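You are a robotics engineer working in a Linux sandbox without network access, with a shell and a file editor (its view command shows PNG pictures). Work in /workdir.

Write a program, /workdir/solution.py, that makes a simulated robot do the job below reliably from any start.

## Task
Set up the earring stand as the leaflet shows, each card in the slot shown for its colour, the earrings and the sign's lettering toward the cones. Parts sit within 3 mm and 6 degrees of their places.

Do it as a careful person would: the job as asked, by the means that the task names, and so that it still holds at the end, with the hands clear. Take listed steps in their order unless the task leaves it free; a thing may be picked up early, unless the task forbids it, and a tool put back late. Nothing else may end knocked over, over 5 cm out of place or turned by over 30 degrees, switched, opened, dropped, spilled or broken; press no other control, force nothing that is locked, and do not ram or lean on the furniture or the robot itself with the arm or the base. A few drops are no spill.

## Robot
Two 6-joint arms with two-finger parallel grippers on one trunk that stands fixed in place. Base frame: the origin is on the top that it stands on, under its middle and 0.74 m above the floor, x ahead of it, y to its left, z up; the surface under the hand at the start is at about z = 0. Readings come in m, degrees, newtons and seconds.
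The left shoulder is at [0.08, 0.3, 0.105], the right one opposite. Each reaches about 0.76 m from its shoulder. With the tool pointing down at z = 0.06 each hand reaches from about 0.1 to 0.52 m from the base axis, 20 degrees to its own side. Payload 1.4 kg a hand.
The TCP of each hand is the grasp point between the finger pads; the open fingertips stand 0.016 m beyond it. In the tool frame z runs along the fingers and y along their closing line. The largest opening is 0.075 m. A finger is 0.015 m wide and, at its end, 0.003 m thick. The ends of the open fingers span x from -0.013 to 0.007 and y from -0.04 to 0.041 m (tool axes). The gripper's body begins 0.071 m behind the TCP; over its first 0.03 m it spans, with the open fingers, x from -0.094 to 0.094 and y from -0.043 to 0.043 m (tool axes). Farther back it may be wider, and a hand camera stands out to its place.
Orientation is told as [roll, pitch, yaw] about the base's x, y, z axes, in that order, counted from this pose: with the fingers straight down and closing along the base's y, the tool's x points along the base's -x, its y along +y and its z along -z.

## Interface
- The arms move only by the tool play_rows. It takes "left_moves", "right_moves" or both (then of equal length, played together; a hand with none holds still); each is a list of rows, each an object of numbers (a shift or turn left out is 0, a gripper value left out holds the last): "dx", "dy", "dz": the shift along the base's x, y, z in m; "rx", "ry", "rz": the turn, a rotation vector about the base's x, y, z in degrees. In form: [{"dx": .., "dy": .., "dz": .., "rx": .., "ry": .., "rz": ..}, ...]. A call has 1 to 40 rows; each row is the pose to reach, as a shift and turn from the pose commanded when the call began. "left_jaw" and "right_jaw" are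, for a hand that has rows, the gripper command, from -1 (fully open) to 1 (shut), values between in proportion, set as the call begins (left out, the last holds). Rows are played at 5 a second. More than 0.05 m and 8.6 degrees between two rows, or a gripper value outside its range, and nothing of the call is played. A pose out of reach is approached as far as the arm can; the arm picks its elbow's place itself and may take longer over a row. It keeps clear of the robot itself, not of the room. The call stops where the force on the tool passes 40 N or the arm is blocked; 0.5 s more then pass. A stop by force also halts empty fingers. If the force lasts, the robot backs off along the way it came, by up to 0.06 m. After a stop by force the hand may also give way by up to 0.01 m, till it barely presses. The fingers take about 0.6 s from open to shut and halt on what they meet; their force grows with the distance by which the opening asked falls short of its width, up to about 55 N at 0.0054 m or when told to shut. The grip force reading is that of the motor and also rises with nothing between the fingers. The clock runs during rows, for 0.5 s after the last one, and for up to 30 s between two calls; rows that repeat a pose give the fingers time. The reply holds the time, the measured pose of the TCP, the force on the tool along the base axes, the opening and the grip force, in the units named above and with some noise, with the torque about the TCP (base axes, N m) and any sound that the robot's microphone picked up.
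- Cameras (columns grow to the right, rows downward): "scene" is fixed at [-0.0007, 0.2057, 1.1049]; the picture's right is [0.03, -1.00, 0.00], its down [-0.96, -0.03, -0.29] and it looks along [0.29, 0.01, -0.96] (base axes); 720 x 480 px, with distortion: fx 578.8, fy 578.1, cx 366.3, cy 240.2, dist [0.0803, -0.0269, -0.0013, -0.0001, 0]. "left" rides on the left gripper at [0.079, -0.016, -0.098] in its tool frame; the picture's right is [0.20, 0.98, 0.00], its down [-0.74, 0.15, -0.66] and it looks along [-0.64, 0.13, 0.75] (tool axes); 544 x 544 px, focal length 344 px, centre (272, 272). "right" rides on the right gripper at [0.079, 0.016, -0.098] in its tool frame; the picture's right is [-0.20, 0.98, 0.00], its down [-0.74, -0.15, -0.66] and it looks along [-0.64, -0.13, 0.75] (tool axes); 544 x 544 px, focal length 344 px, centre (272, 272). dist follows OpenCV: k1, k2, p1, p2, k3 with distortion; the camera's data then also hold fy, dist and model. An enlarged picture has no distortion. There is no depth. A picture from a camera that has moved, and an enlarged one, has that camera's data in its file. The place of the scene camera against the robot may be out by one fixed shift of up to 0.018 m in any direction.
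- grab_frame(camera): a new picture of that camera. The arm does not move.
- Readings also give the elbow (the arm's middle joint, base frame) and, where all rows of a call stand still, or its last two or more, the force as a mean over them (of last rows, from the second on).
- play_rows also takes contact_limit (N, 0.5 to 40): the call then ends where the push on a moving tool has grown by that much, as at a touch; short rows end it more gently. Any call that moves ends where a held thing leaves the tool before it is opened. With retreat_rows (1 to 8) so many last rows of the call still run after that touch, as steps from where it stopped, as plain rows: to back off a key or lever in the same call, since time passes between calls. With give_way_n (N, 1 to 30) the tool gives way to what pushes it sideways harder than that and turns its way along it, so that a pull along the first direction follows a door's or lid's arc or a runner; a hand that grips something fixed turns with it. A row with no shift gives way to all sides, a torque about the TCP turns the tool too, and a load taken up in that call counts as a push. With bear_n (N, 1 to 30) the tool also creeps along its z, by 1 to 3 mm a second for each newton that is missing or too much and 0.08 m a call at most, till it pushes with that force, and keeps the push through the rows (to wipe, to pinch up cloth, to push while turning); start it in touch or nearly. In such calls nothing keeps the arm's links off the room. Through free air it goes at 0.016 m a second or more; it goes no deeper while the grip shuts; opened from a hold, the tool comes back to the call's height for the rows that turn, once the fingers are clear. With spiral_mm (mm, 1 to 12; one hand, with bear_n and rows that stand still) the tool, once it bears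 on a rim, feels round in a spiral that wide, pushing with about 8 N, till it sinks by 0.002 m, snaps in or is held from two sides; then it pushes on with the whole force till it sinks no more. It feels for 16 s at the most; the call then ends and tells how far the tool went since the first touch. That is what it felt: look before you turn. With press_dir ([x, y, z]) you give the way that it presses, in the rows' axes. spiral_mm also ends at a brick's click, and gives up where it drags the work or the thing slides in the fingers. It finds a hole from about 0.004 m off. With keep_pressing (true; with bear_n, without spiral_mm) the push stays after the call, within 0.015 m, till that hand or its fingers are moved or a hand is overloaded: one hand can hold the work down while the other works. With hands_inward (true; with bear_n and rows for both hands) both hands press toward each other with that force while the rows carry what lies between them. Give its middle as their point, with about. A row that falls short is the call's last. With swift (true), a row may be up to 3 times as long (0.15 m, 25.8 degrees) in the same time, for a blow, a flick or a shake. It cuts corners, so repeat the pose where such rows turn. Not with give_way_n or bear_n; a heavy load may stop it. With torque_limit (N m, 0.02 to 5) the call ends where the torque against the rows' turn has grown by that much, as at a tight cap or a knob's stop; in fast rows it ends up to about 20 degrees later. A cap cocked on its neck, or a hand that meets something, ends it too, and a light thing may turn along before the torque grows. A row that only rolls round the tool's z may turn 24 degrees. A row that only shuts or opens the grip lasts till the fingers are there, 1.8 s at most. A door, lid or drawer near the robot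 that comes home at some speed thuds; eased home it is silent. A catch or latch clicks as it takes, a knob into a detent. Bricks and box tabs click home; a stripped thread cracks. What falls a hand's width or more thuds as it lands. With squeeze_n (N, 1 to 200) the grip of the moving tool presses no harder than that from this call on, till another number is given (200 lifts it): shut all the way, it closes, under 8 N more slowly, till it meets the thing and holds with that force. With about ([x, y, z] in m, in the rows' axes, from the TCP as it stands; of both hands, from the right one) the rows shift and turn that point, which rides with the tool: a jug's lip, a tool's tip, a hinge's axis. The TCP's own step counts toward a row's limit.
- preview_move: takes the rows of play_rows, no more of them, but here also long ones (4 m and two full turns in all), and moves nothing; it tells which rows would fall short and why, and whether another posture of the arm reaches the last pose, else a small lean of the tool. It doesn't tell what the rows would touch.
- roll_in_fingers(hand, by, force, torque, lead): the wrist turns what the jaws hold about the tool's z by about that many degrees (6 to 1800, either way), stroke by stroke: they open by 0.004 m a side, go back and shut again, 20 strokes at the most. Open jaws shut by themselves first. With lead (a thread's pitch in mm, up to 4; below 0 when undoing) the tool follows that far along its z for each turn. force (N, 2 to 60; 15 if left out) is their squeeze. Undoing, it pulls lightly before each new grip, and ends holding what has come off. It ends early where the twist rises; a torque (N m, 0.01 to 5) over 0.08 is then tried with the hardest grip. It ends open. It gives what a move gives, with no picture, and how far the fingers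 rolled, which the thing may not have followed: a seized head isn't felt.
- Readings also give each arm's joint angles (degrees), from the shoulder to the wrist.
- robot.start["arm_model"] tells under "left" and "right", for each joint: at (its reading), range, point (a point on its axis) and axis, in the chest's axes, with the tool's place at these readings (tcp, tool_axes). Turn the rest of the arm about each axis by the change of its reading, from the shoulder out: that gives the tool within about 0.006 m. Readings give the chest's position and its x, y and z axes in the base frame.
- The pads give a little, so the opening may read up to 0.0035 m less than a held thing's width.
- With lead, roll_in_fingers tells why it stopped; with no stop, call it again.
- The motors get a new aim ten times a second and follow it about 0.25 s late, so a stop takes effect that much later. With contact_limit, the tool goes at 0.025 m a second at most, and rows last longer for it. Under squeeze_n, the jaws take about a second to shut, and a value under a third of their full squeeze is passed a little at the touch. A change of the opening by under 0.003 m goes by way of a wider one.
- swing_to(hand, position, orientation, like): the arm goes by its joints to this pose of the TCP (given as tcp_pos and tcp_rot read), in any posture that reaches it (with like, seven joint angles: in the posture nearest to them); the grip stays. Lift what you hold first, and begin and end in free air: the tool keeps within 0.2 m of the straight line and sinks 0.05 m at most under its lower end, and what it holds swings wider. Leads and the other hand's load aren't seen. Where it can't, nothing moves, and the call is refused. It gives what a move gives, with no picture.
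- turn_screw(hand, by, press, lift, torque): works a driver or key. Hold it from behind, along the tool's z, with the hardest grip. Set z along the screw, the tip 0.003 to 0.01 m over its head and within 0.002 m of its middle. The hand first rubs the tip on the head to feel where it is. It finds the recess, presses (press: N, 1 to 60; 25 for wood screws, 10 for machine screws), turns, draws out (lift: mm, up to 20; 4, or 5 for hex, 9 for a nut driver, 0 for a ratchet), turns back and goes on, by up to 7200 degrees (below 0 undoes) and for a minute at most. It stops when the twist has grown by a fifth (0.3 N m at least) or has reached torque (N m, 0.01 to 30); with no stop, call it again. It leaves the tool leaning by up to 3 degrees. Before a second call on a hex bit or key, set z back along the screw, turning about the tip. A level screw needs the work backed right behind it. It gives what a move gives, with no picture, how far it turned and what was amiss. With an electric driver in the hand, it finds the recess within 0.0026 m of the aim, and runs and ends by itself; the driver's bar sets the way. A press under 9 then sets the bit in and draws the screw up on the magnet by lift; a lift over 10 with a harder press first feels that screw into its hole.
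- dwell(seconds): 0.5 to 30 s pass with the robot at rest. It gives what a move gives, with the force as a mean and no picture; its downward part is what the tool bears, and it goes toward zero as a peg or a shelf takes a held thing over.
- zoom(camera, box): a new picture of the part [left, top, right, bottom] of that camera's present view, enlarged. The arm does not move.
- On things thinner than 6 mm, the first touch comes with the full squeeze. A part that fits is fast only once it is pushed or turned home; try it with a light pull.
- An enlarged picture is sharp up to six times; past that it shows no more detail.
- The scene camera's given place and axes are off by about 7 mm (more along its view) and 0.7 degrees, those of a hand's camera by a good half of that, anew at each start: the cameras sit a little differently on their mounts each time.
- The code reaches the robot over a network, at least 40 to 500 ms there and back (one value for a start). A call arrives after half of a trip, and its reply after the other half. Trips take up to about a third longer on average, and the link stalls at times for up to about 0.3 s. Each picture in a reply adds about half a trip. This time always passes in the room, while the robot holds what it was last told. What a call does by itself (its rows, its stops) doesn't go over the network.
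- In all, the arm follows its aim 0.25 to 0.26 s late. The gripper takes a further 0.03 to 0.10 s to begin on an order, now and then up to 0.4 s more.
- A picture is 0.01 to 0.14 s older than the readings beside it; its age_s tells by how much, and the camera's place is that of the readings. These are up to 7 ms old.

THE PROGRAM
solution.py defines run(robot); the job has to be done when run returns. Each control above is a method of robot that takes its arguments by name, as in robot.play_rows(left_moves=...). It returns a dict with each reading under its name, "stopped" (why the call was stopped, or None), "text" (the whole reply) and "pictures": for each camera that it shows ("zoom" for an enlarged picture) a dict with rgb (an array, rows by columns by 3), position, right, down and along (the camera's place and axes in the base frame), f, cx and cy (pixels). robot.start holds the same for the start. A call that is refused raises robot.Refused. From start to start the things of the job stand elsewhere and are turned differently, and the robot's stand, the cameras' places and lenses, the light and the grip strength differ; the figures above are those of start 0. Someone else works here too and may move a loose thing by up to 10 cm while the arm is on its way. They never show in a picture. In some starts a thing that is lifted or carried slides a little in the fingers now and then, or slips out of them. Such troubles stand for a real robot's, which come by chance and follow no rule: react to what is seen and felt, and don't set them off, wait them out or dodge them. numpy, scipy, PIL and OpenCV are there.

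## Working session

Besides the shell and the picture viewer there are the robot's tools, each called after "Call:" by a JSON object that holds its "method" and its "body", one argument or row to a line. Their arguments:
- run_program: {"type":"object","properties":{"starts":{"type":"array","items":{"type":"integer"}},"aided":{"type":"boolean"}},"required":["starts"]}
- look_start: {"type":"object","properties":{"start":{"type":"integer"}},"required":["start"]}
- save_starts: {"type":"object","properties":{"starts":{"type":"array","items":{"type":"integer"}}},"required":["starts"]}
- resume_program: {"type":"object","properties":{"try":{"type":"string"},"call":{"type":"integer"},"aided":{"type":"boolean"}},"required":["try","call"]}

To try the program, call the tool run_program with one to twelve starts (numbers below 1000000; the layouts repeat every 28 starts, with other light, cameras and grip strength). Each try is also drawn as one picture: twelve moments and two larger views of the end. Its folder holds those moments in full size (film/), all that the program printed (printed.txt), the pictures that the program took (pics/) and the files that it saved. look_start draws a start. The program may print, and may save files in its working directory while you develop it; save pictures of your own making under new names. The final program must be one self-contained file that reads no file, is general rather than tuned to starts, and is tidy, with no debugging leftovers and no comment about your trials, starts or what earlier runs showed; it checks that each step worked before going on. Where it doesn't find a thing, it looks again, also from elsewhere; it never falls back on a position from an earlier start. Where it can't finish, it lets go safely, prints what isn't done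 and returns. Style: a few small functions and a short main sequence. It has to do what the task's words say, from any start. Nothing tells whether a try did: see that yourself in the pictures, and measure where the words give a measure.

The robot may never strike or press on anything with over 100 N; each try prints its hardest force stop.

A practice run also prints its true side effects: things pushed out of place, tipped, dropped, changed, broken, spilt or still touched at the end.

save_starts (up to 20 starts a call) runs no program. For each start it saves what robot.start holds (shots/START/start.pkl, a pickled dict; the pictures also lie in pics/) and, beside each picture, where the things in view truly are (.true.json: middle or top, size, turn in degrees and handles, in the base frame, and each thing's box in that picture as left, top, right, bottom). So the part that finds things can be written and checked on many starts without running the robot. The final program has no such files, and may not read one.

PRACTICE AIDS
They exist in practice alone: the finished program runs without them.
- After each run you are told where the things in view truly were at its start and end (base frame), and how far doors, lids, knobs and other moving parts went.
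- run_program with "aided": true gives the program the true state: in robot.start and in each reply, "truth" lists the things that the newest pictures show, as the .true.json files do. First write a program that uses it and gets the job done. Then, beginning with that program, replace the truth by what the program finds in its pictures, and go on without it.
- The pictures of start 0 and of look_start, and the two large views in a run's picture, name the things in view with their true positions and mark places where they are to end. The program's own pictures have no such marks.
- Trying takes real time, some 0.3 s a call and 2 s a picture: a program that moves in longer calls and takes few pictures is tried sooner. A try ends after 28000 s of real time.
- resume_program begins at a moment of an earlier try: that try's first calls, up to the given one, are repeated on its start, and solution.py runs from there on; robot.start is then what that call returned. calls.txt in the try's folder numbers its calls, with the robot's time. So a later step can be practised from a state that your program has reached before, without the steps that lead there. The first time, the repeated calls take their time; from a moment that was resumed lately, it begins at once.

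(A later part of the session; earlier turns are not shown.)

```bash
cd /workdir/src; cat p8_find.py; cat p7_act.py
```

```text
# ---------------------------------------------------------------- looking for things

UP = np.array([0, 0, 1.0])


def hand_view(bench, arm):
    picture = bench.robot.grab_frame(camera=arm.name)["pictures"][arm.name]
    return View(picture, arm.camera, bench.things + arm.fingers, bench.arms)


def scene_view(bench, point, radius):
    """An enlarged picture of the scene camera around a point."""
    whole = View(bench.overview, bench.camera, [], [])
    point = apply(inv(bench.camera.pose()), np.array([point]))[0]
    half = whole.size / 2 * np.clip(2 * radius * whole.f / point[2] / whole.size[1], 1 / 6, 1)
    middle = np.clip(whole.project(point), half, whole.size - half)
    picture = bench.robot.zoom(camera="scene", box=[int(v) for v in (*(middle - half), *(middle + half))])["pictures"]["zoom"]
    return View(picture, bench.camera, bench.things + [finger for arm in bench.arms for finger in arm.fingers], bench.arms)


def wider_doubts(bench, thing):
    """How far a thing may have slid: in the fingers, in its seat or rack, or on the table."""
    if thing.parent in bench.arms:
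        return (6, 0.5, 6, 1, 8, 1), (3, 1, 3, 10, 5, 10), (20, 0.5, 20, 1, 20, 1)
    if thing.parent:
        return [thing.kind.play] + [(3, 3, 6, 4, 4, 2)] * bool(thing.seat or thing.failures)
    return [(8, 8, 0.1, 0.1, 0.1, 6)] + [(5, 5, 8, 8, 8, 4)] * any(rest.spread is ASKEW for rest in thing.rests)


def observe(bench, view, *wanted):
    """Corrects the belief by a picture. Tells for each thing that should show how well it matched."""
    belief, known = bench.belief, [thing for thing in bench.placed() if thing.eyes and thing is not bench.leaflet]
    match = align(view, known) if known else {}
    for thing in filter(Thing.found, wanted):
        if thing not in known or match.get(thing, 1) < GOOD_MATCH:
            match.update(align(view, [thing]))
        for spread in wider_doubts(bench, thing):
            if match.get(thing, 1) < 0.85:
                before = belief.saved()
                thing.doubt(spread)
                quality = align(view, [thing]).get(thing, 0)
                if quality > max(0.72, match[thing] + 0.15):
                    match[thing] = quality
                else:
                    belief.x, belief.cov = before
    for thing, quality in match.items():
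        thing.eyes += [view.eye()] * int(quality > GOOD_MATCH)
    return match


def vantage(bench, arm, points, distance, toward, unlike):
    """A free posture from which the hand's camera has a good view of these points, from a new side; and its cost."""
    q = random_postures(60000)
    cameras = arm.base.pose() @ joint_frames(arm.side, q)[-1] @ arm.camera.pivot
    target, eyes = np.mean(points, 0), cameras[:, :3, 3]
    local = np.einsum("nji,nj->ni", cameras[:, :3, :3], target - eyes)
    slopes, sight = local[:, :2] / np.maximum(local[:, 2:], 1e-3), (eyes - target) / norm(local, axis=1, keepdims=True)
    costs = 4 * norm(slopes - [0, -0.3], axis=1) + 5 * abs(np.log(np.maximum(local[:, 2], 1e-3) / distance))
    costs += 1.5 * norm((q - arm.q) * JOINT_REACH, axis=1) - 4 * sight @ toward + np.clip(q[:, 2] - 135, 0, None) / 10
    for eye in unlike:
        costs += np.clip(3 - norm(eyes - eye, axis=1) / 0.05, 0, None)
    k = np.argsort(costs)[:600]
    k = k[gauge(bench, arm, load_points(arm))(q[k]) >= 0.03][:25]
    for i in k:
        costs[i] += 6 * hidden(bench, eyes[i], points).mean()
    return (q[k[costs[k].argmin()]], costs[k].min()) if len(k) else (None, np.inf)


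def hidden(bench, eye, points):
    """Which of the points have something well before them, seen from the eye."""
    depth = np.full(len(points), np.inf)
    for thing in bench.placed():
        back = inv(thing.pose())
        depth = np.minimum(depth, thing.shape.cast((back @ np.r_[eye, 1])[:3], (points - eye) @ back[:3, :3].T)[0])
    return (1 - depth) * norm(points - eye, axis=1) > 0.03


def look_at(bench, points, distance, toward=UP, unlike=(), arms=None):
    """A view of these points by the camera of the free hand that is placed best for it."""
    options = [(*vantage(bench, arm, points, distance, toward, unlike), arm) for arm in arms or bench.arms if not arm.load]
    q, _, arm = min(options, key=lambda option: option[1], default=(None,) * 3)
    if q is None:
        raise NoWay("no place to look from was found")
    travel(bench, arm, q)
    return hand_view(bench, arm)


def close_view(bench, thing, unlike):
    """A view of a thing's broad face from close by; the place that it is taken from is added to unlike."""
    sizes = thing.shape.high - thing.shape.low
    face = thing.pose()[:3, sizes.argmin()] * (np.ptp(np.sort(sizes)[:2]) > 0.02)
    face *= np.sign(face @ (-bench.plinth.pose()[:3, 1] if thing.seat else [-1, 0, 1]))
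    view = look_at(bench, apply(thing.pose(), thing.shape.grid[::4]), 0.17 + 0.45 * sizes.max(), 0.7 * UP + 0.6 * face, unlike)
    unlike.append(view.eye())
    return view


def inspect(bench, thing, needed=1):
    """Looks at a thing from several sides. Tells whether so many views in a row agree on where it is."""
    unlike, hits, misses = [], 0, 0
    for _ in range(2 + needed):
        before = thing.pose()
        match = observe(bench, close_view(bench, thing, unlike), thing).get(thing)
        if match and match > 0.7:
            hits = 1 + hits * (norm(off_by(before, thing.pose(), thing.shape.corners), axis=1).mean() < 0.004)
        elif match is not None:
            misses += 1 + (match < 0.4)
        if hits >= needed or misses >= 2:
            break
    return hits >= needed


def looks(bench, middle, spread, radius):
    """Views by the scene camera and by the hands' cameras, always of the likely places that have been seen least."""
    spots = box(np.linspace(0.04, 0.62, 16), np.linspace(-0.48, 0.66, 30), [0.025])
    needs = np.outer([1, 0.3], np.exp(-(((spots[:, :2] - middle[:2]) / spread) ** 2).sum(1) / 2) + 0.02)
    near, unlike = cdist(spots, spots) < radius, []
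    while True:
        by_hand, k = np.unravel_index(np.argmax(needs ** 2 @ near), needs.shape)
        odds = needs[by_hand] * near[k]
        area = rng.choice(spots, 100, p=odds / odds.sum())
        needs[by_hand, near[k]] *= 0.6
        try:
            for arm in bench.arms[:2 - 2 * by_hand]:
                park(bench, arm, area)
            toward = UP + rng.normal(size=3) * [1, 1, 0] * min(1, len(unlike) / 8)
            view = look_at(bench, area, 0.2 + radius / 2, toward / norm(toward), unlike) if by_hand else scene_view(bench, area.mean(0), radius)
        except Trouble as trouble:
            print("Looking elsewhere:", trouble)
            view = scene_view(bench, area.mean(0), radius)
        unlike.append(view.eye())
        shows = view.inside(view.project(apply(inv(view.camera.pose()), spots)), 30) & ~view.blocked(spots, 0.01) & near[k]
        shows &= ~hidden(bench, view.eye(), spots) | (distances(bench, spots) < 0)
        needs[:, shows] *= np.where(np.arange(2) == by_hand, 0.3, 0.7)[:, None]
        yield view


def loosen(bench):
    """Forgets most of what has been learnt of the arms and the cameras, and doubts the things on the table."""
    (x, cov), robot = bench.first_belief, slice(bench.fence.block.start)
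    bench.belief.fade(robot, 0.6, np.zeros(robot.stop))
    bench.belief.x[robot] += 0.4 * x[robot]
    bench.belief.cov[robot, robot] += 0.64 * cov[robot, robot]
    for thing in bench.placed():
        if thing.rests and not thing.parent:
            thing.doubt((6, 6, 0, 0, 0, 1.5))


def search(bench, things, middle, spread, radius):
    """Looks for things till each has been spotted in one picture and then seen plainly from close by."""
    wide, spotted, unlike, near_misses = looks(bench, middle, spread, radius), [], [], np.full((1, 3), np.inf)
    for count in range(16 + 10 * len(things)):
        if count % 10 == 9 and not things[0].kind:
            loosen(bench)
        if not spotted:
            view = next(wide)
            observe(bench, view)
            spotted = spot(view, [thing for thing in things if not thing.found()])
        else:
            thing = spotted.pop(0)
            view, before = close_view(bench, thing, unlike), bench.belief.saved()
            match = observe(bench, view, *dict.fromkeys((thing, bench.leaflet))).get(thing, 0)
            earlier = np.sum(norm(near_misses - thing.middle(), axis=1) < 0.015)
            if match < max(0.84 - 0.06 * earlier, 0.7) or overlaps(view, thing, thing.pose()):
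                near_misses = np.vstack([near_misses] + [thing.middle()] * int(match > GOOD_MATCH))
                guess, thing.pivot = Guess(thing.pose(), thing.rests[0].spread), None
                if not thing.kind:
                    bench.belief.x, bench.belief.cov = before
                spotted += spot(view, [thing], [guess])
        if not spotted and all(thing.found() for thing in things):
            return
    for thing in spotted:
        thing.pivot = None
    raise NotFound("not found: " + ", ".join(thing.name for thing in things if not thing.found()))


def fence_off(bench, unseen):
    """Keeps the arms off the trunk, the walls and the next table, and above the height of whatever hasn't been seen yet."""
    if bench.card_board.found():
        x, y = bench.card_board.pose()[:2, 3] / MM
        blocks = [((x + 395, 999), ALL, ALL), (ALL, (y + 880, 999), ALL), (ALL, (-999, y - 330), (0, 80))]
    else:
        blocks = [((660, 999), ALL, ALL), (ALL, (520, 999), ALL)]
    blocks += [((near, 999), ALL, (-99, height)) for near, height in ((-999, 0), (130, 70), (380, 250)) if height <= unseen]
    trunk = [lathe([(30, 0), (30, 1000)]), box((-120, 20), (-200, 200), (0, 60)), box((-300, -20), (-85, 85), (0, 500))]
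    bench.fence.shape = Shape((None, [box(*block) for block in blocks] + trunk))


def wake(bench, arm):
    """Learns from the fingers how the camera sits on the hand, and draws the arm up and back."""
    backdrop = Thing(bench.belief, "backdrop", Shape((GREY, [box(ALL, ALL, (300, 310))]))).put(arm, EYE, np.zeros(6))
    align(View(bench.robot.start["pictures"][arm.name], arm.camera, arm.fingers + [backdrop], []), arm.fingers)
    for goal in (arm.q + [0, -25, 20, -2, 0, 0], np.array([0, -25, 85, 70, 0, 0])):
        path = straight(arm.q, goal)
        follow(bench, arm, path, np.full(len(path), 0.03))


def calibrate(bench):
    """Learns the errors of arms and cameras by looking at the plinth and the boards, and starts anew if the views disagree."""
    for attempt in range(3):
        matches = []
        if attempt:
            loosen(bench)
        for arm, board in zip(bench.arms, (bench.part_board, bench.card_board)):
            unlike = []
            park(bench, bench.other(arm))
            for thing in (board, bench.plinth, bench.plinth, board):
                view = look_at(bench, apply(thing.pose(), box(span(0, 0.16), span(0, 0.16), [0.02])), 0.28, unlike=unlike, arms=[arm])
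                matches.append(observe(bench, view).get(thing, 1))
                unlike.append(view.eye())
        match = observe(bench, plain_view(bench, bench.plinth, 0.35))
        matches += [match.get(thing, 1) for thing in (bench.plinth, bench.card_board, bench.part_board)]
        if sorted(matches)[1] > 0.7:
            return


def colour_costs(view, cards):
    """How badly each card's colour, in any light, fits what shows at each card's place."""
    gains, costs = np.linspace(-1.2, 1, 23), np.zeros((len(cards), len(cards)))
    lights = np.outer(np.exp(gains), (1, 0.95, 0.86))
    lit = np.log(np.minimum(np.array([card.shape.colour for card in cards])[:, None] * lights, 255) + 15)
    for place, card in enumerate(cards):
        points = apply(card.pose(), box(np.linspace(-20, 20, 9), [0], np.linspace(16, 60, 9)) * MM)
        local = apply(inv(view.camera.pose()), points)
        pixels, slant = view.project(local), (view.eye() - card.middle()) @ card.pose()[:3, 1] / local[0, 2]
        k = view.inside(pixels) & ~view.blocked(points) & (abs(view.render(view.scene(), pixels)[0] - local[:, 2]) < 0.004)
        if k.sum() > 20 and abs(slant) > 0.3:
            seen = np.log(np.median(sample(view.image, pixels[k]), axis=0) + 15)
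            costs[:, place] = (((lit - seen) ** 2).sum(2) / 0.09 ** 2 + ((gains + 0.2) / 0.5) ** 2).min(1)
    return costs.clip(0, 20)


def assign(costs):
    """The cheapest place for each row, and by how much the next best assignment is dearer."""
    rows, places = linear_sum_assignment(costs)
    barred = [costs + 1e6 * np.outer(rows == row, rows == place) for row, place in zip(rows, places)]
    return places, min(each[linear_sum_assignment(each)].sum() for each in barred) - costs[rows, places].sum()


def sort_cards(bench):
    """Tells by their colours which card stands where in the racks; in glare, their backs tell more than their fronts."""
    board, cards, costs, unlike = bench.card_board, list(bench.cards.values()), np.zeros((8, 8)), []
    for count, side in enumerate((-1, 0, 1, -1, 1, 0, 1, -1)):
        toward = 0.7 * (UP + side * board.pose()[:3, 1])
        view = look_at(bench, np.array([card.middle() for card in cards]), 0.27, toward, unlike) if side else scene_view(bench, board.middle(), 0.13)
        unlike.append(view.eye())
        if observe(bench, view, board).get(board, 0) > GOOD_MATCH:
            costs += colour_costs(view, cards)
        places, margin = assign(costs)
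        if count and margin > 15 - 2 * count:
            for card, pivot in zip(cards, [cards[place].pivot for place in places]):
                card.pivot = pivot
            return observe(bench, view, *cards)
    raise Trouble("the cards' colours couldn't be told apart")


def find_leaflet(bench):
    """Looks for the leaflet, first of all behind the boards."""
    x, y, _ = (bench.card_board.middle() + bench.part_board.middle()) / 2 + [0.18, 0, 0]
    if not inspect(bench, lay(bench.leaflet, shift(x, y) @ rot("z", -90), (15, 25, *FLAT.spread[2:]))):
        bench.leaflet.pivot = None
        search(bench, [bench.leaflet], (x, y), 0.15, 0.3)


def plain_view(bench, thing, radius):
    """A view of a thing by the scene camera, with the arms out of the way."""
    for arm in bench.arms:
        park(bench, arm, apply(thing.pose(), thing.shape.grid))
    return scene_view(bench, thing.middle(), radius)


def survey(bench):
    """Finds everything on the table."""
    for arm in bench.arms:
        wake(bench, arm)
    bench.first_belief = bench.belief.saved()
    fence_off(bench, 250)
    search(bench, [bench.plinth, bench.part_board, bench.card_board], (0.33, 0.1), (0.15, 0.4), 0.45)
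    find_leaflet(bench)
    fence_off(bench, 70)
    face_right(plain_view(bench, bench.plinth, 0.2), bench.plinth)
    calibrate(bench)
    sort_cards(bench)
    view = close_view(bench, bench.sides[0], [])
    observe(bench, view, *bench.sides, bench.sign)
    for side in bench.sides:
        face_right(view, side)
    search(bench, bench.rails, bench.part_board.middle(), 0.25, 0.3)
    search(bench, bench.cones, bench.card_board.middle(), 0.25, 0.2)
    fence_off(bench, 0)


# ---------------------------------------------------------------- moving

def lose_load(arm):
    part = arm.load
    arm.load, part.last, part.pivot, part.parent = None, part.middle(), None, None


def play(bench, arm, poses, **options):
    """Sends the tool through these poses, given as the motors would read them."""
    while poses:
        rows = change(arm.aim, np.array(poses[:40])) / [1, 1, 1, RAD, RAD, RAD]
        rows = rows[np.logical_and.accumulate(norm(rows[:, 3:], axis=1) < 150)]
        moves = [dict(zip(("dx", "dy", "dz", "rx", "ry", "rz"), map(float, row))) for row in rows]
        try:
            reply = bench.robot.play_rows(**{arm.name + "_moves": moves}, **options)
        except bench.robot.Refused as refusal:
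            raise Trouble(f"a move was refused: {refusal}")
        for each in bench.arms:
            each.read(reply)
        arm.aim, poses = poses[len(rows) - 1], poses[len(rows):]
        short = "out of reach" in reply["text"]
        if short or reply["stopped"]:
            arm.aim, arm.adrift = arm.reading, short
            arm.barred += [arm.q] * short
            if arm.load and arm.load.parent is arm and "left the tool" in (reply["stopped"] or ""):
                lose_load(arm)
            raise Trouble(f"the {arm.name} arm was stopped: {reply['stopped'] or 'out of reach'}")


def drive(bench, arm, postures, touching=False):
    """Goes through postures, leading each joint by as much as its friction has been found to hold it back."""
    lean, commands = np.zeros(6), []
    if joint_room(postures).min() < -1.5:
        raise Trouble("the goal is out of reach")
    for before, posture in zip([arm.q, *postures], postures):
        lean = np.clip(lean + (posture - before) / 0.12, -1, 1)
        commands.append(posture + arm.bias + arm.friction * lean)
    poses = list(joint_frames(arm.side, np.array(commands))[-1])
    play(bench, arm, line(arm.aim, poses[0], 0.04) + poses[1:])
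    if arm.adrift and not touching and arm.force < 4:
        arm.aim, arm.adrift = joint_frames(arm.side, commands[-1] + arm.q - postures[-1])[-1], False
    elif not touching and arm.q[2] < 140 and arm.force < 8:
        short = np.clip(postures[-1] - arm.q, -0.7, 0.7)
        arm.bias += 0.3 * short
        arm.friction = np.clip(arm.friction + 0.1 * short * lean, 0.05, 0.8)


def set_jaws(bench, arm, opening, **options):
    play(bench, arm, [arm.aim], **{arm.name + "_jaw": float(np.clip(1 - 2 * opening / FULL_OPENING, -1, 1))}, **options)


def follow(bench, arm, path, gaps):
    """Goes along a path of postures, slowly at its ends and where it is narrow."""
    lengths = norm(np.diff(path, axis=0) * JOINT_REACH, axis=1) + 1e-6
    run = np.cumsum(lengths)
    stride = np.clip(np.r_[0.008, gaps[1:-1], 0.008], 0.006, 0.04)[1:]
    stride = (stride + 0.35 * abs(run[:, None] - run)).min(1).clip(None, 0.01 + 0.5 * run)
    tools = joint_frames(arm.side, path)[-1]
    steps = change(tools[:-1], tools[1:])
    effort = np.maximum.reduce([lengths / stride, norm(steps[:, :3], axis=1) / 0.04, norm(steps[:, 3:], axis=1) / (7 * RAD)])
    clock = np.r_[0, np.cumsum(effort)]
    ticks = np.linspace(0, clock[-1], int(clock[-1]) + 2)[1:]
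    drive(bench, arm, np.transpose([np.interp(ticks, clock, joint) for joint in path.T]))


def line(A, B, stride):
    step = change(A, B)
    count = int(max(norm(step[:3]) / stride, norm(step[3:]) / min(5 * stride, 8 * RAD))) + 1
    return [changed(A, step * (i + 1) / count) for i in range(count)]


def travel(bench, arm, goal, short=0.0):
    """Goes to a posture by a free way, or stops that much short of it."""
    if joint_room(goal) < 0:
        raise NoWay("the goal is out of reach")
    path, gaps = find_path(bench, arm, goal)
    k = norm((path - goal) * JOINT_REACH, axis=1) >= short
    count = np.flatnonzero(k)[-1] + 1 if k.any() else 0
    if count > 1:
        follow(bench, arm, path[:count], gaps[:count])


def glide(bench, arm, T, touching=False):
    """Moves the tool slowly and straight to pose T."""
    drive(bench, arm, arm.solve(np.array(line(arm.pose(), T, 0.006))), touching)


def off_by(A, B, points):
    return apply(A, points) - apply(B, points)


def settle(bench, arm, T, points, within, tries=4):
    """Corrects until these points of the tool are within so much of where pose T has them."""
    for _ in range(tries):
        error = norm(off_by(arm.pose(), T, points) * [1, 1, 0.4], axis=1).max()
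        if error < within:
            break
        glide(bench, arm, T)
    return norm(off_by(arm.pose(), T, points), axis=1).max()


def step_back(bench, arm):
    """Takes the hand a little way from what it is near."""
    clearance = gauge(bench, arm, load_points(arm))
    path = exits(clearance, arm, arm.q)[0].path
    if len(path) > 1:
        follow(bench, arm, path, clearance(path))


def park(bench, arm, points=None, goal=None):
    """Folds the arm up: so that the scene camera sees these points, or else far from the stand and the other arm's goal."""
    q = np.array([[arm.side * heading, *fold, 0, 0] for heading in range(-60, 91, 15)
                  for fold in ((-70, 150, 20), (-25, 85, 70), (0, 60, 70))], float)
    middles, radii = arm.spheres(q)
    costs = abs(q[:, 0]) / 2000 + (q[:, 1] + 70) / 450 - 0.15 * (norm(q - arm.q, axis=1) < 10)
    costs -= 20 * gauge(bench, arm, load_points(arm), bench.arms[:2 * (points is None)])(q)
    if points is None:
        other = bench.other(arm)
        others, widths = other.spheres(np.array([other.q, other.q if goal is None else goal]))
        gaps = np.array([(cdist(each[2:], others.reshape(-1, 3)) - radii[2:, None] - np.tile(widths, 2)).min() for each in middles])
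        costs += 50 * (0.06 - gaps).clip(0, None) + (q[:, 0] * arm.side < -30)
        costs -= norm(middles[:, LINKS, :2] - bench.plinth.pose()[:2, 3], axis=1).clip(0, 0.5)
    else:
        costs += [2 * behind(bench.camera.pose()[:3, 3], each, radii + 0.01, points).mean() for each in middles]
    for posture in q[np.argsort(costs)[:3]]:
        try:
            return travel(bench, arm, posture) if norm(posture - arm.q) > 10 else None
        except NoWay:
            continue
```

```bash
cd /workdir/src; cat p3_world.py; cat p6_bench.py; cat ev.sh at.sh; cat debug.py
```

```text
# ---------------------------------------------------------------- what is known

class Belief:
    """The small errors of all poses, with their covariance."""

    def __init__(self):
        self.x, self.cov = np.zeros(0), np.zeros((0, 0))

    def add(self, spread):
        self.x = np.r_[self.x, np.zeros(len(spread))]
        self.cov = block_diag(self.cov, np.diag(np.square(spread)))
        return slice(len(self.x) - len(spread), len(self.x))

    def fade(self, block, keep, spread):
        """Keeps a share of what is known about a block, and adds new doubt to it."""
        self.x[block] *= keep
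        self.cov[block] *= keep
        self.cov[:, block] *= keep
        self.cov[block, block] += np.diag(np.square(spread))

    def saved(self):
        return self.x.copy(), self.cov.copy()

    def root(self):
        values, vectors = np.linalg.eigh(self.cov)
        return (vectors * np.sqrt(abs(values)))[:, values > 1e-12]


class Thing:
    """Something whose pose is known, more or less, against a parent: another thing, an arm or the room."""

    def __init__(self, belief, name, shape=None):
        self.belief, self.name, self.shape = belief, name, shape
        self.block = belief.add(np.zeros(6))
        self.parent = self.pivot = self.rest = None
        self.eyes = []

    def put(self, parent, pivot, spread, rest=EYE):
        """Its pose becomes parent, pivot, an error of that spread, rest."""
        self.parent, self.pivot, self.rest, self.eyes = parent, pivot, rest, []
        self.belief.fade(self.block, 0, spread * UNITS)
        return self

    def doubt(self, spread):
        self.belief.fade(self.block, 1, spread * UNITS)

    def found(self):
        return self.pivot is not None and (not isinstance(self.parent, Thing) or self.parent.found())

    def middle(self):
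        return apply(self.pose(), self.shape.middle[None])[0]

    def frame(self):
        return (self.parent.pose() if self.parent else EYE) @ self.pivot

    def pose(self):
        return self.frame() @ twist(self.belief.x[self.block]) @ self.rest

    def motion(self):
        """How the thing moves in the room with each of the belief's errors."""
        M = self.parent.motion() if self.parent else np.zeros((6, len(self.belief.x)))
        M[:, self.block] += adjoint(self.frame() @ shift(*self.belief.x[self.block][:3]))
        return M


DOWN = np.diag([-1.0, 1, -1, 1])
UPPER_ARM, FOREARM, WRIST, TOOL = 0.264, 0.2523, 0.074, shift(0.044, 0, 0.1662)
JOINT_AXES = (2, 1, 1, 1, 0, 2)
JOINT_LOW, JOINT_HIGH = np.array([-148, -88, 2, -88, -88, -118]), np.array([148, 118, 175, 88, 88, 118])
MASSES = ((1, (0, 0, 0.13), 1.3), (2, (0.13, 0, 0), 0.9), (3, (0, 0, -0.04), 0.7), (5, (0, 0, -0.07), 0.9))
USUAL_SAG, PLAY, FULL_OPENING = np.array([0, 0.1, 0.1, 0.5, 0.6, 0.3]), 0.1, 0.075
BLADE = ((15.3, -5, 6.2, 2.5), (-13, -27.1, 7.1, 7), (-51, -54.4, 8.3, 21.5))


def finger_shape(sign):
    cuts = [box((back, front), (0, sign * thick), [z]) for z, back, front, thick in BLADE]
    return Shape((BLACK, [np.vstack(cuts[:2]), np.vstack(cuts[1:])]),
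                 (None, [box((-97, 10), (-sign * 4, sign * 27), (-46, -88)), box((-97, 10), (0, -sign * 42), (-55, -88))]))


def hand_spheres(side):
    """Rows of x, y, z, radius and the share of the opening by which each moves, in the tool's axes."""
    blade = ((14.5, -7, 3), (10, -11, 3.6), (5, -16, 4.2), (-1, -21, 5), (-8, -27, 6), (-16, -34, 8.5),
             (-25, -45, 12.5), (-36, -60, 17), (-48, -90, 23), (-60, -96, 25))
    fingers = [(x, sign * t / 2, z, t / 2, sign * 500) for sign in (1, -1) for z, back, t in blade
               for x in np.linspace(back + t / 2, 7 - t / 2, int((7 - back - t) / max(t, 9)) + 2)]
    body = [(x, y, -78, 15, 0) for x in np.linspace(-83, -4, 4) for y in np.linspace(-32, 32, 4)]
    camera = [(88, -16 * side, -107, 22, 0)] + [(x, -side * (x + 44) / 8, x / 9 - 121, 9, 0) for x in range(-5, 75, 13)]
    motor = [(-80, 0, -98, 19, 0)] + [(-44, 0, z, 34, 0) for z in (-105, -135, -166)]
    return np.array(fingers + body + camera + motor) * MM


LINK_SPHERES = ((0, (-20, 0, -60), 52), (0, (0, 0, 0), 55), (1, (0, 0, 70), 40), (1, (0, 0, 125), 40),
                (1, (0, 0, 185), 42), (2, (0, 0, 0), 58), (2, (55, 0, 25), 52), (2, (110, 0, 14), 40),
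                (2, (160, 0, 9), 40), (2, (210, 0, 4), 40), (3, (0, 0, 0), 48), (3, (45, 0, -45), 38), (3, (60, 0, -74), 38))


def joint_frames(side, q):
    """The frames after each of the six joints of an ideal arm, and that of its tool."""
    steps = (shift(0.06, 0.3 * side, 0.105) @ rot("z", q[..., 0]), shift(0.02) @ rot("y", q[..., 1]),
             shift(z=UPPER_ARM) @ rot("y", q[..., 2] - 103.76), shift(FOREARM) @ rot("y", q[..., 3] - 76.24),
             shift(z=-WRIST) @ rot("x", q[..., 4]), rot("z", q[..., 5]), DOWN @ TOOL)
    frames = [steps[0]]
    for step in steps[1:]:
        frames.append(frames[-1] @ step)
    return frames


def joint_angles(side, T):
    """The joint angles of an ideal arm for tool poses T; NaN where it can't reach."""
    wrist = (T @ inv(TOOL))[..., :3, 3] - [0.06, 0.3 * side, 0.105]
    heading = np.arctan2(wrist[..., 1], wrist[..., 0]) / RAD
    M = rot("z", -heading) @ T @ DOWN
    pitch = np.arctan2(M[..., 0, 2], M[..., 2, 2])
    out = np.hypot(wrist[..., 0], wrist[..., 1]) - 0.02 + WRIST * np.sin(pitch)
    up = wrist[..., 2] + WRIST * np.cos(pitch)
    cos = (out ** 2 + up ** 2 - UPPER_ARM ** 2 - FOREARM ** 2) / (2 * UPPER_ARM * FOREARM)
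    bend = np.arccos(np.where(abs(cos) <= 1, cos, np.nan))
    shoulder = (np.arctan2(out, up) - np.arctan2(FOREARM * np.sin(bend), UPPER_ARM + FOREARM * np.cos(bend))) / RAD
    elbow = bend / RAD + 13.76
    return np.stack([heading, shoulder, elbow, pitch / RAD + 180 - shoulder - elbow,
                     -np.arcsin(np.clip(M[..., 1, 2], -1, 1)) / RAD, np.arctan2(M[..., 1, 0], M[..., 1, 1]) / RAD], -1)


def joint_room(q):
    """How many degrees each posture keeps from the joints' ends."""
    return np.nan_to_num(np.minimum(q - JOINT_LOW, JOINT_HIGH - q).min(-1), nan=-99)


def wrist_reach(q):
    """How far the wrist stands out from the first joint's axis; near that axis the arm can't follow a pose."""
    upper, fore, hand = np.moveaxis(np.cumsum(q[..., 1:4], -1) * RAD, -1, 0)
    return 0.02 + UPPER_ARM * np.sin(upper) + FOREARM * np.sin(fore - 13.76 * RAD) + WRIST * np.sin(hand)


def weight_torques(side, q):
    frames = joint_frames(side, q)
    torques = np.zeros(q.shape)
    for link, place, mass in MASSES:
        point = (frames[link] @ np.r_[place, 1])[..., :3]
        for joint, F in enumerate(frames[:link + 1]):
            lever, axis = point - F[..., :3, 3], F[..., :3, JOINT_AXES[joint]]
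            torques[..., joint] += 9.81 * mass * (lever[..., 0] * axis[..., 1] - lever[..., 1] * axis[..., 0])
    return torques


def camera_pose(picture):
    T = shift(*picture["position"])
    T[:3, :3] = Rotation.from_matrix(np.transpose([picture[k] for k in ("right", "down", "along")])).as_matrix()
    return T


class Arm:
    """An arm as its motors read it (q), and what is known of the errors of these readings."""

    def __init__(self, belief, name, start):
        self.belief, self.name, self.side = belief, name, 1 if name == "left" else -1
        self.base = Thing(belief, name).put(None, shift(0.06, 0.3 * self.side, 0), (7, 7, 4, 0.7, 0.7, 0.7),
                                            shift(-0.06, -0.3 * self.side, 0))
        self.zero = belief.add(np.array([1, 1, 1.5, 2, 2, 2]) * RAD)
        self.sag = belief.add(np.array([0, 0.1, 0.1, 0.4, 0.4, 0.4]) * RAD)
        self.play = belief.add(np.full(6, 0.1 * RAD))
        self.wander = belief.add(np.full(6, 0.1 * RAD))
        self.fingers = [Thing(belief, "finger", finger_shape(sign)).put(self, EYE, np.zeros(6)) for sign in (1, -1)]
        self.hand = hand_spheres(self.side)
        self.q, self.slack, self.load, self.width = None, np.zeros(6), None, 0
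        self.friction, self.bias, self.barred = np.array([0.2, 0.25, 0.25, 0.2, 0.2, 0.1]), np.zeros(6), []
        self.read(start)
        self.aim, self.adrift = self.reading, False
        self.camera = Thing(belief, name).put(self, inv(self.reading) @ camera_pose(start["pictures"][name]),
                                              (2.5, 3, 5, 0.3, 0.3, 0.3))

    def read(self, reply):
        roll, pitch, yaw = reply[self.name + "_tcp_rot"]
        self.reading = shift(*reply[self.name + "_tcp_pos"]) @ rot("z", yaw) @ rot("y", pitch) @ rot("x", roll) @ DOWN
        self.opening, self.force = reply[self.name + "_opening"], norm(reply[self.name + "_wrist_force"])
        for sign, finger in zip((1, -1), self.fingers):
            finger.pivot = shift(y=sign * self.opening / 2)
        q = joint_angles(self.side, self.reading)
        moved = q - (q if self.q is None else self.q)
        keep = np.exp(-norm(moved) / 25)
        self.belief.fade(self.wander, keep, np.full(6, 0.1 * RAD * np.sqrt(1 - keep ** 2)))
        self.q, self.slack = q, np.clip(self.slack + moved / PLAY, -1, 1)
        self.torques, self.memo = weight_torques(self.side, q), (None, None)

    def errors(self, torques):
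        """By how many degrees the joints truly lie off their readings."""
        x = self.belief.x / RAD
        return x[self.zero] + (USUAL_SAG + x[self.sag]) * torques + x[self.play] * self.slack + x[self.wander]

    def frames(self, q=None):
        """The true frames of joints and tool at readings q, or now."""
        if q is not None:
            return list(self.base.pose() @ joint_frames(self.side, q + self.errors(weight_torques(self.side, q))))
        if self.memo[0] != self.belief.x.tobytes():
            self.memo = self.belief.x.tobytes(), self.frames(self.q)
        return self.memo[1]

    def pose(self):
        return self.frames()[-1]

    def solve(self, T):
        """The readings at which the tool truly is at poses T."""
        q = joint_angles(self.side, inv(self.base.pose()) @ T)
        return q - self.errors(weight_torques(self.side, q - self.errors(self.torques)))

    def motion(self):
        M = self.base.motion()
        turns = np.transpose([adjoint(F)[:, 3 + axis] for F, axis in zip(self.frames(), JOINT_AXES)])
        M[:, self.zero] = M[:, self.wander] = turns
        M[:, self.sag], M[:, self.play] = turns * self.torques, turns * self.slack
        return M

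    def hand_points(self, opening):
        return self.hand[:, :3] + np.multiply.outer(opening, self.hand[:, 4:] * [0, 1, 0])

    def spheres(self, q=None, opening=None, load=None):
        """Middles and radii of spheres that cover the links, the hand and a load of points in the tool's axes."""
        frames, load = self.frames(q), np.zeros((0, 3)) if load is None else load
        middles = [apply(frames[link], np.array([place]) * MM) for link, place, _ in LINK_SPHERES]
        middles += [apply(frames[-1], points) for points in (self.hand_points(self.opening if opening is None else opening), load)]
        return np.concatenate(middles, -2), np.r_[[radius * MM for *_, radius in LINK_SPHERES], self.hand[:, 3], np.zeros(len(load))]

# ---------------------------------------------------------------- the bench

Marks = namedtuple("Marks", "facing on off flips")


class Kind:
    """What all parts of a sort have in common: their grips, how they go into a seat, and how they may lie after a fall."""

    def __init__(self, shape, holds, mates, depth, turns, play, falls, marks=None, rub=(1.5, 4, 1.5, 6), tip=0, stands=False):
        self.filling, self.grips, self.falls, self.marks = shape.filling(0.014), grips(shape, *holds), falls, marks
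        self.mates, self.depth, self.rise = np.array(mates) * MM, depth * MM, (depth + 5) * MM
        self.turns, self.play, self.rub, self.tip, self.stands = turns, np.array(play), rub, tip, stands


def flips(height, *turns):
    return [shift(z=height * MM) @ turn @ shift(z=-height * MM) for turn in (EYE, *turns)]


def lying(*ways):
    """How a part may lie after a fall, from pairs of a height and a turn: level, or askew on other things."""
    return [Guess(shift(z=height * MM) @ turn, spread) for height, turn in ways for spread in ((4, 4, 1, 2, 2, 5), ASKEW)]


FIXTURES = Shape((None, [lathe([(60, 0), (60, 60), (32, 110)]), np.vstack([lathe([(24, 100)]), lathe([(35, 700)], -240)])]
                  + [box((15, 105), span(y, 204), (0, 14)) for y in (-300, 300)]))
FLAT = Guess(EYE, (8, 8, 0.05, 0.02, 0.02, 3))
RAIL_RESTS = [Guess(EYE, (5, 5, 3, 1.5, 1.5, 2))]
CONE_RESTS = [Guess(EYE, (4, 4, 2, 0.3, 0.3, 0)), Guess(shift(z=0.016) @ rot("x", 104), (4, 4, 2, 3, 3, 8))]
ALONG_X, ALONG_Y, ALONG_Z = rot("z", 90), EYE, rot("x", 90)
HALF_TURNS, LENGTHWISE = [rot(axis, 180) for axis in "xyz"], range(-100, 101, 20)


def side_kind():
    points = [(0, 48, h) for h in (152, 130, 108)] + [(0, 52, 85), (0, 52, 55), (0, 52, 25), (0, 30, 78), (0, 10, 70),
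                                                      (0, -6, 78), (0, -6, 52), (0, -38, 24), (0, -54, 26), (0, 0, -6)]
    holds = [(ALONG_X, 6, 0, points, 0), *[(ALONG_Z, 40, 30, [(0, -56, 20)], back) for back in (7, 15.5, 18.5)],
             *[(ALONG_Y, 25.7, cost, box([0], [48.2], (102, 125, 150)), back) for back, cost in ((7, 15), (15.5, 25), (18.5, 32))]]
    return Kind(SIDE, holds, [(0, -47.5, -15), (0, 42.5, -15)], 15, [(EYE, 0)], (0.4, 0.7, 0.3, 0.3, 1, 0.4),
                lying((3, rot("y", 90)), (3, rot("y", -90))), rub=(4, 6, 8), tip=5)


def rail_kind():
    holds = [(ALONG_Y, 22, 0, box(LENGTHWISE, [0], (21, 5)), 0), (ALONG_Z, 26, 2, box(LENGTHWISE, (-8, 8), [13]), 0),
             *[(rot("x", skew), 27, 15, box(LENGTHWISE, [-skew / 7], [25]), 3) for skew in (-20, 20)]]
    slots = np.add.outer(CARD_X, (-15, 0, 15)).ravel()
    marks = Marks((0, 0, 1), box(slots, [0], [26]), box(slots, (-7, 7), [26]), flips(13, *rot("x", [90, 180, 270])))
    return Kind(RAIL, holds, box(SIDE_X, [0], [0]), 15, [(EYE, 0), (rot("z", 180), 0)], (0.8, 0.6, 0.5, 1, 0.2, 0.3),
                lying((0, EYE), (11, rot("x", 90)), (26, rot("x", 180))), marks, stands=True)


def card_kind():
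    holds = [(ALONG_Y, 1.5, 0, np.vstack([box((-16, 0, 16), [0], (62, 2)), box((-22, 22), [0], (57, 9))]), 0),
             (ALONG_Y, 1.5, 16, np.vstack([box((-22, 22), [0], (4, 18, 32, 46, 60)), box((-12, 0, 12), [0], (62, 2))]), 8),
             *[(ALONG_X, 48, 4, box([0], [0], (20, 40, 56)), back) for back in (0, 11)], (ALONG_Z, 64, 5, [(0, 0, 32)], 11),
             *[(ALONG_X, 48, cost, box([0], [0], (8, 24, 40, 56)), back) for back, cost in ((14, 22), (17.5, 25), (20.5, 32))],
             *[(ALONG_Z, 64, cost, box((-15, 0, 15), [0], [32]), back) for back, cost in ((8, 17), (14, 24), (17.5, 27), (20.5, 34))]]
    marks = Marks((0, -1, 0), box((-12.2, -7.8, 7.8, 12.2), [-4.5], (24, 25.5, 27)), box((-20, 0, 20), [-1], range(20, 45, 4)), flips(32, *HALF_TURNS))
    return Kind(CARDS["red"], holds, box((-24, 24), [0], [0]), 12, [(EYE, 0), (rot("x", 4), 1), (rot("x", -4), 1)],
                (1, 0.7, 0.5, 4, 0.4, 1), lying((0.8, rot("x", -90)), (8, rot("x", 90))), marks)


def sign_kind():
    holds = [(ALONG_Y, 4, 0, box(range(-120, 121, 20), [0], (40, 8)), 0),
             (ALONG_Y, 4, 16, np.vstack([box((-133, 133), [0], (14, 28, 42)), box(range(-100, 101, 50), [0], (2, 46))]), 6),
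             *[(ALONG_Z, 48, cost, box(LENGTHWISE, [0], [24]), back) for back, cost in ((0, 4), (11, 4), (16.3, 25), (19.5, 32))]]
    marks = Marks((0, -1, 0), *[box(range(-80, 81, 4), [-2], heights) for heights in ((35, 37), (11, 13))], flips(24, *HALF_TURNS))
    return Kind(SIGN, holds, box(SIDE_X, [0], [0]), 20, [(EYE, 0)], (0.8, 0.5, 0.5, 2, 0.2, 0.3), lying((2, rot("x", -90))), marks)


def cone_kind():
    holds = [(rot("z", angle), width, cost, [(0, 0, h)], back) for angle in range(0, 180, 10)
             for h, back, width, cost in ((11, 6, 28, 0), (11, 10, 28, 0.5), (9, 12.5, 28, 2), (17, 12.5, 28, 2), (28, 12, 23, 4))]
    return Kind(CONE, holds, [(0, 0, 0)], 14, [(rot("z", angle), 0) for angle in range(0, 360, 20)],
                (1, 1, 0.3, 0.5, 0.5, 0), CONE_RESTS, stands=True)


class Bench:
    """The robot and the things before it."""

    def __init__(self, robot):
        self.robot, self.belief, self.things = robot, Belief(), []
        self.arms = [Arm(self.belief, name, robot.start) for name in ("left", "right")]
        for arm in self.arms:
            q = random_postures(120000)
            tools = joint_frames(arm.side, q)[-1]
            near = (abs(tools[:, :3, 3] - [0.3, 0, 0.27]) < [0.15, 0.16, 0.15]).all(1)
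            arm.offers = q[near], tools[near]
        self.overview = robot.start["pictures"]["scene"]
        self.camera = Thing(self.belief, "scene").put(None, camera_pose(self.overview), (9, 9, 13, 0.7, 0.7, 0.7))
        self.fence = Thing(self.belief, "fence").put(None, EYE, np.zeros(6))
        self.table = self.add("table", TABLE).put(None, EYE, np.zeros(6))
        self.add("fixtures", FIXTURES).put(None, EYE, np.zeros(6))
        self.plinth = self.add("plinth", PLINTH, [FLAT])
        self.card_board, self.part_board, self.leaflet = [
            self.add(name, shape, [FLAT], headings=(-130, -50))
            for name, shape in (("card board", CARD_BOARD), ("part board", PART_BOARD), ("leaflet", LEAFLET))]
        self.sides = [self.add("side", SIDE, [], kind) for kind in [side_kind()] * 2]
        self.rails = [self.add("rail", RAIL, RAIL_RESTS, kind) for kind in [rail_kind()] * 2]
        self.cones = [self.add("cone", CONE, CONE_RESTS, kind) for kind in [cone_kind()] * 2]
        self.sign, kind = self.add("sign", SIGN, [], sign_kind()), card_kind()
        self.cards = {colour: self.add(colour + " card", shape, [], kind) for colour, shape in CARDS.items()}
        self.parts = [thing for thing in self.things if thing.kind]
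        self.stock_racks()

    def add(self, name, shape, rests=(), kind=None, headings=(-360, 360)):
        thing = Thing(self.belief, name, shape)
        thing.rests, thing.kind, thing.headings = rests, kind, headings
        thing.seat, thing.slots, thing.failures, thing.trusted, thing.fallen = None, [], [], False, False
        self.things.append(thing)
        return thing

    def stock_racks(self):
        """Expects the parts in the slots of the boards' racks."""
        for side, x in zip(self.sides, (-0.075, 0.069)):
            side.put(self.part_board, shift(x, 0.109, 0.027) @ rot("z", 90), (0.5, 2.5, 0.4, 0.3, 1.5, 0.5))
        self.sign.put(self.part_board, shift(0, 0.039, 0.009), (1.5, 0.7, 0.3, 2, 0.2, 0.5))
        for card, place in zip(self.cards.values(), box(CARD_X, (-5, 75), [12]) * MM):
            card.put(self.card_board, shift(*place), (1, 1, 0.3, 4, 0.3, 1))

    def placed(self):
        return [thing for thing in self.things if thing.found()]

    def other(self, arm):
        return self.arms[arm is self.arms[0]]
#!/bin/bash
# ev.sh run [from_call to_call]: compact events
python - "$@" <<'P'
import sys,re
lo,hi=(int(sys.argv[2]),int(sys.argv[3])) if len(sys.argv)>3 else (0,1e9)
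out=[]
for l in open(f'/workdir/runs/{sys.argv[1]}/log.txt'):
    m=re.match(r'\[(\d+)\|\d+\|\d+\] +(.*)',l)
    if not m or not lo<=int(m[1])<=hi: continue
    c,t=m[1],m[2]
    if t.startswith('ov'): out.append(t.split()[0][2:]+t.split()[1][0]+''.join(':'+x for x in re.findall(r'\*([a-z ]+\d+)',t)))
    elif t.startswith('fit'): out.append('f'+t.split()[-1][1:])
    elif t.startswith('mark'): out.append('m'+t.split()[-1])
    elif t.startswith('jaws') and ' 0.0 ->' in t: out.append('shut'+t.split()[4])
    elif t.startswith('spotted') and len(t)>9: out.append(re.sub(' +',' ',t))
    elif re.match('DROP|PRINT|TRUTH|TAKE|REVIEW',t): out.append('\n'+c+' '+re.sub(' +',' ',t.replace('PRINT Trying again:','!').replace('display ','').replace('stopped in row','row'))[:105]+' |')
    elif re.match('ROUTE|INSERT|inspected',t): out.append(re.sub(r"[',]| +(?= )",'',t.replace('inspected','insp')))
print(*out)
P
#!/bin/bash
# at.sh run pattern before after: compact events around each PRINT matching pattern
for c in $(grep -E "PRINT.*($2)" /workdir/runs/$1/log.txt | sed -E 's/^\[([0-9]+).*/\1/'); do echo "-- $1"; /workdir/src/ev.sh $1 $((c-$3)) $((c+$4)) | tr -d '\n' | cut -c1-${5:-650}; echo; done

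# ================= DEBUG
import pickle, time, traceback
np.set_printoptions(precision=1, suppress=True, linewidth=200)
DBG = dict(n=0, goal=None, views=[], t0=time.time(), calls=0)
LOG = open('log.txt', 'w')
def log(*a): __import__('builtins').print('[%d|%.0f|%.0f]' % (DBG['calls'], time.time() - DBG['t0'], time.process_time()), *a, flush=True, file=LOG)
def _wrap(name, before=None, after=None):
    f = globals()[name]
    def g(*a, **k):
        if before: before(*a, **k)
        r = f(*a, **k)
        if after: after(r, *a, **k)
        return r
    globals()[name] = g
def _rel(b):
    if not DBG['goal']: return ''
    part, seat, turn = DBG['goal']
    if not part.found(): return ''
    S = seat_pose(b, part, seat); X = inv(S) @ part.pose() @ inv(turn)
    return 'rel %s' % (change(EYE, X) / UNITS)
def _obs(m, b, view, *wanted):
    DBG['n'] += 1; DBG['calls'] += 1
    cv2.imwrite('ov%03d.jpg' % DBG['n'], overlay(view, [t for t in b.placed() if t is not b.table]), [1, 88])
    DBG['views'].append(dict(n=DBG['n'], png=cv2.imencode('.jpg', view.image.astype(np.uint8), [1, 96])[1], f=view.f, c=view.centre, T=view.camera.pose(), cam=view.camera.name,
        things=[(t.name, t.pose(), t.parent.name if t.parent else None) for t in view.things if t.found()], spheres=[a.spheres() for a in b.arms]))
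    log('  ov%d' % DBG['n'], view.camera.name, ' '.join('%s%s%.0f' % ('*' * (t in wanted), t.name[:4], x * 100) for t, x in m.items()), _rel(b))
_wrap('observe', after=_obs)
_drive = drive
def drive(b, arm, postures, touching=False):
    try: _drive(b, arm, postures, touching)
    finally:
        r = DBG['reply']; T = joint_frames(arm.side, postures[-1])[-1]
        log('    ', arm.name[0], len(postures), traceback.extract_stack()[-2].name, 'err', change(T, arm.reading)[:3] / MM, 'F', r[arm.name + '_wrist_force'], 'op %.1f' % (arm.opening * 1e3), _rel(b), r['stopped'] or '', *[l for l in r['text'].split('\n') if not any(l.startswith(k) for k in ('time', 'left_', 'right_', 'chest', 'left joints', 'right joints'))])
def _sj(r, b, arm, o, **k): log('     jaws', arm.name[0], '%.1f -> %.1f' % (o * 1e3, arm.opening * 1e3), DBG['reply'][arm.name + '_gripper_force'])
_wrap('set_jaws', after=_sj)
_read = Arm.read
def _rd(self, reply): DBG['reply'] = reply; DBG['calls'] += self.side > 0 and self.q is not None; _read(self, reply)
Arm.read = _rd
def _ins(b, part, seat, turn): DBG['goal'] = part, seat, turn; log('INSERT', part.name)
_wrap('insert', before=_ins)
def _tk(b, part, arm, grip): DBG['goal'] = None; log('fric', arm.friction * 10, 'bias', arm.bias * 10); log('TAKE', part.name, arm.name, 'at', grip.pose[:3, 3] * 1e3, 'z', grip.pose[:3, 2], 'x', grip.pose[:3, 0])
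_wrap('take', before=_tk)

def _vt(t):
    T = t.pose(); return '%s yaw %.0f up %.2f' % (t.middle() * 1e3, np.degrees(np.arctan2(T[1, 0], T[0, 0])), T[2, 2])
_spot = spot
def spot(view, things, guesses=()):
    r = _spot(view, things, guesses); log('   spotted', *[t.name + ' ' + _vt(t) for t in r]); return r
_wrap('best_fit', after=lambda r, v, t, g: log('     fit', t.name, '%.2f' % r.score))
_wrap('assign', after=lambda r, c: log('   assign', r))
_wrap('inspect', after=lambda r, b, t, *a: log('   inspected', t.name, r, _vt(t)))
_wrap('sort_cards', after=lambda r, b: log('CARDS', [c for c in sorted(b.cards, key=lambda c: (b.cards[c].pivot[1, 3], b.cards[c].pivot[0, 3]))]))
_wrap('plan_route', after=lambda r, b, p, s: log('ROUTE', p.name, r[0] and [x.arm.name for x in r[0]], '%.1f' % r[2]))
def _rec(b, p): DBG['goal'] = None; log('RECOVER', p.name, [(f.name, f.lineno) for f in traceback.extract_tb(__import__('sys').exc_info()[2])][-6:])
_wrap('recover', before=_rec)
_print = print
def print(*a, **k):
    _print(*a, **k)
    if 'file' not in k: log('PRINT', *a)
def _sv(r, b):
    for t in [b.plinth] + b.rails + b.cones: log('FOUND', t.name, _vt(t))
    log('SURVEYED')
    if globals().get('ONLY_SURVEY'): raise Trouble('survey only')
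_wrap('survey', after=_sv)
_run = run
def run(robot):
    try: _run(robot)
    except Exception: log(traceback.format_exc()); _print(traceback.format_exc()[-600:])
    pickle.dump(DBG['views'], open('views.pkl', 'wb'))
_wrap('mark_score', after=lambda r, *a: log('     mark %.2f' % r))
_wrap('relocate', before=lambda b, t: (DBG.update(watch=t.name), log('RELOCATE', t.name)))
_wrap('review', before=lambda b: log('REVIEW'))
class _Spy:
    def __init__(s, r): s.r = r
    def __getattr__(s, k):
        f = getattr(s.r, k)
        if k not in ('grab_frame', 'zoom'): return f
        def g(**a):
            r = f(**a); T = r.get('truth') or []; T = T['things'] if isinstance(T, dict) else T
            for t in T:
                if DBG.get('watch') and all(w in t['name'] for w in DBG['watch'].split()):
                    line = ' '.join(str(t.get(k)) for k in ('name', 'centre', 'yaw', 'tilt', 'foot_top_z'))
                    if line not in DBG.setdefault('told', set()) and t['centre'][2] < .2: DBG['told'].add(line); log('      TRUTH', line)
            return r
        return g
_run2 = run
def run(robot): _run2(_Spy(robot))
_wrap('calibrate', before=lambda b: log('CALIBRATE'))
_wrap('loosen', before=lambda b: log('PRINT LOOSEN'))
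_wrap('drag', before=lambda b, p: log('PRINT DRAG', p.name, _vt(p)), after=lambda r, b, p: log('PRINT DRAGGED to', p.last * 1e3))
```

```bash
cd /workdir/runs; ls | tail -15; d=$(ls -d 023*139*); echo $d; grep -n "PRINT" $d/log.txt | head -30
```

```text
021_start134
021_start41
022_start134
023_start135
023_start136
023_start137
023_start138
023_start139
023_start140
023_start143
023_start145
023_start147
023_start149
023_start151
023_start153
023_start139
106:[74|444|67] PRINT Trying again: test drop
207:[150|783|106] PRINT Trying again: the rail isn't where it was
296:[212|1024|145] PRINT Trying again: test drop
327:[233|1145|165] PRINT Trying again: test drop
418:[298|1523|236] PRINT Trying again: the goal is out of reach
423:[300|1654|286] PRINT Trying again: Trouble('the goal is out of reach')
426:[300|1689|304] PRINT Trying again: the goal is out of reach
431:[302|1741|307] PRINT Trying again: Trouble('the goal is out of reach')
433:[302|1850|346] PRINT Trying again: no free way was found
438:[304|1913|356] PRINT Trying again: Trouble('the goal is out of reach')
441:[304|1941|366] PRINT Trying again: the goal is out of reach
446:[306|1987|377] PRINT Trying again: Trouble('the goal is out of reach')
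448:[306|2093|421] PRINT Trying again: no free way was found
453:[308|2195|459] PRINT Trying again: Trouble('the goal is out of reach')
456:[308|2211|468] PRINT Trying again: the goal is out of reach
461:[310|2260|476] PRINT Trying again: Trouble('the goal is out of reach')
464:[310|2271|483] PRINT Trying again: the goal is out of reach
469:[312|2295|485] PRINT Trying again: Trouble('the goal is out of reach')
470:[312|2295|485] PRINT SKIPPED yellow card
472:[312|2300|487] PRINT Giving up: the goal is out of reach
474:[312|2304|491] PRINT Not done: cone, cone, sign, yellow card, blue card, red card, white card, green card, pink card
```

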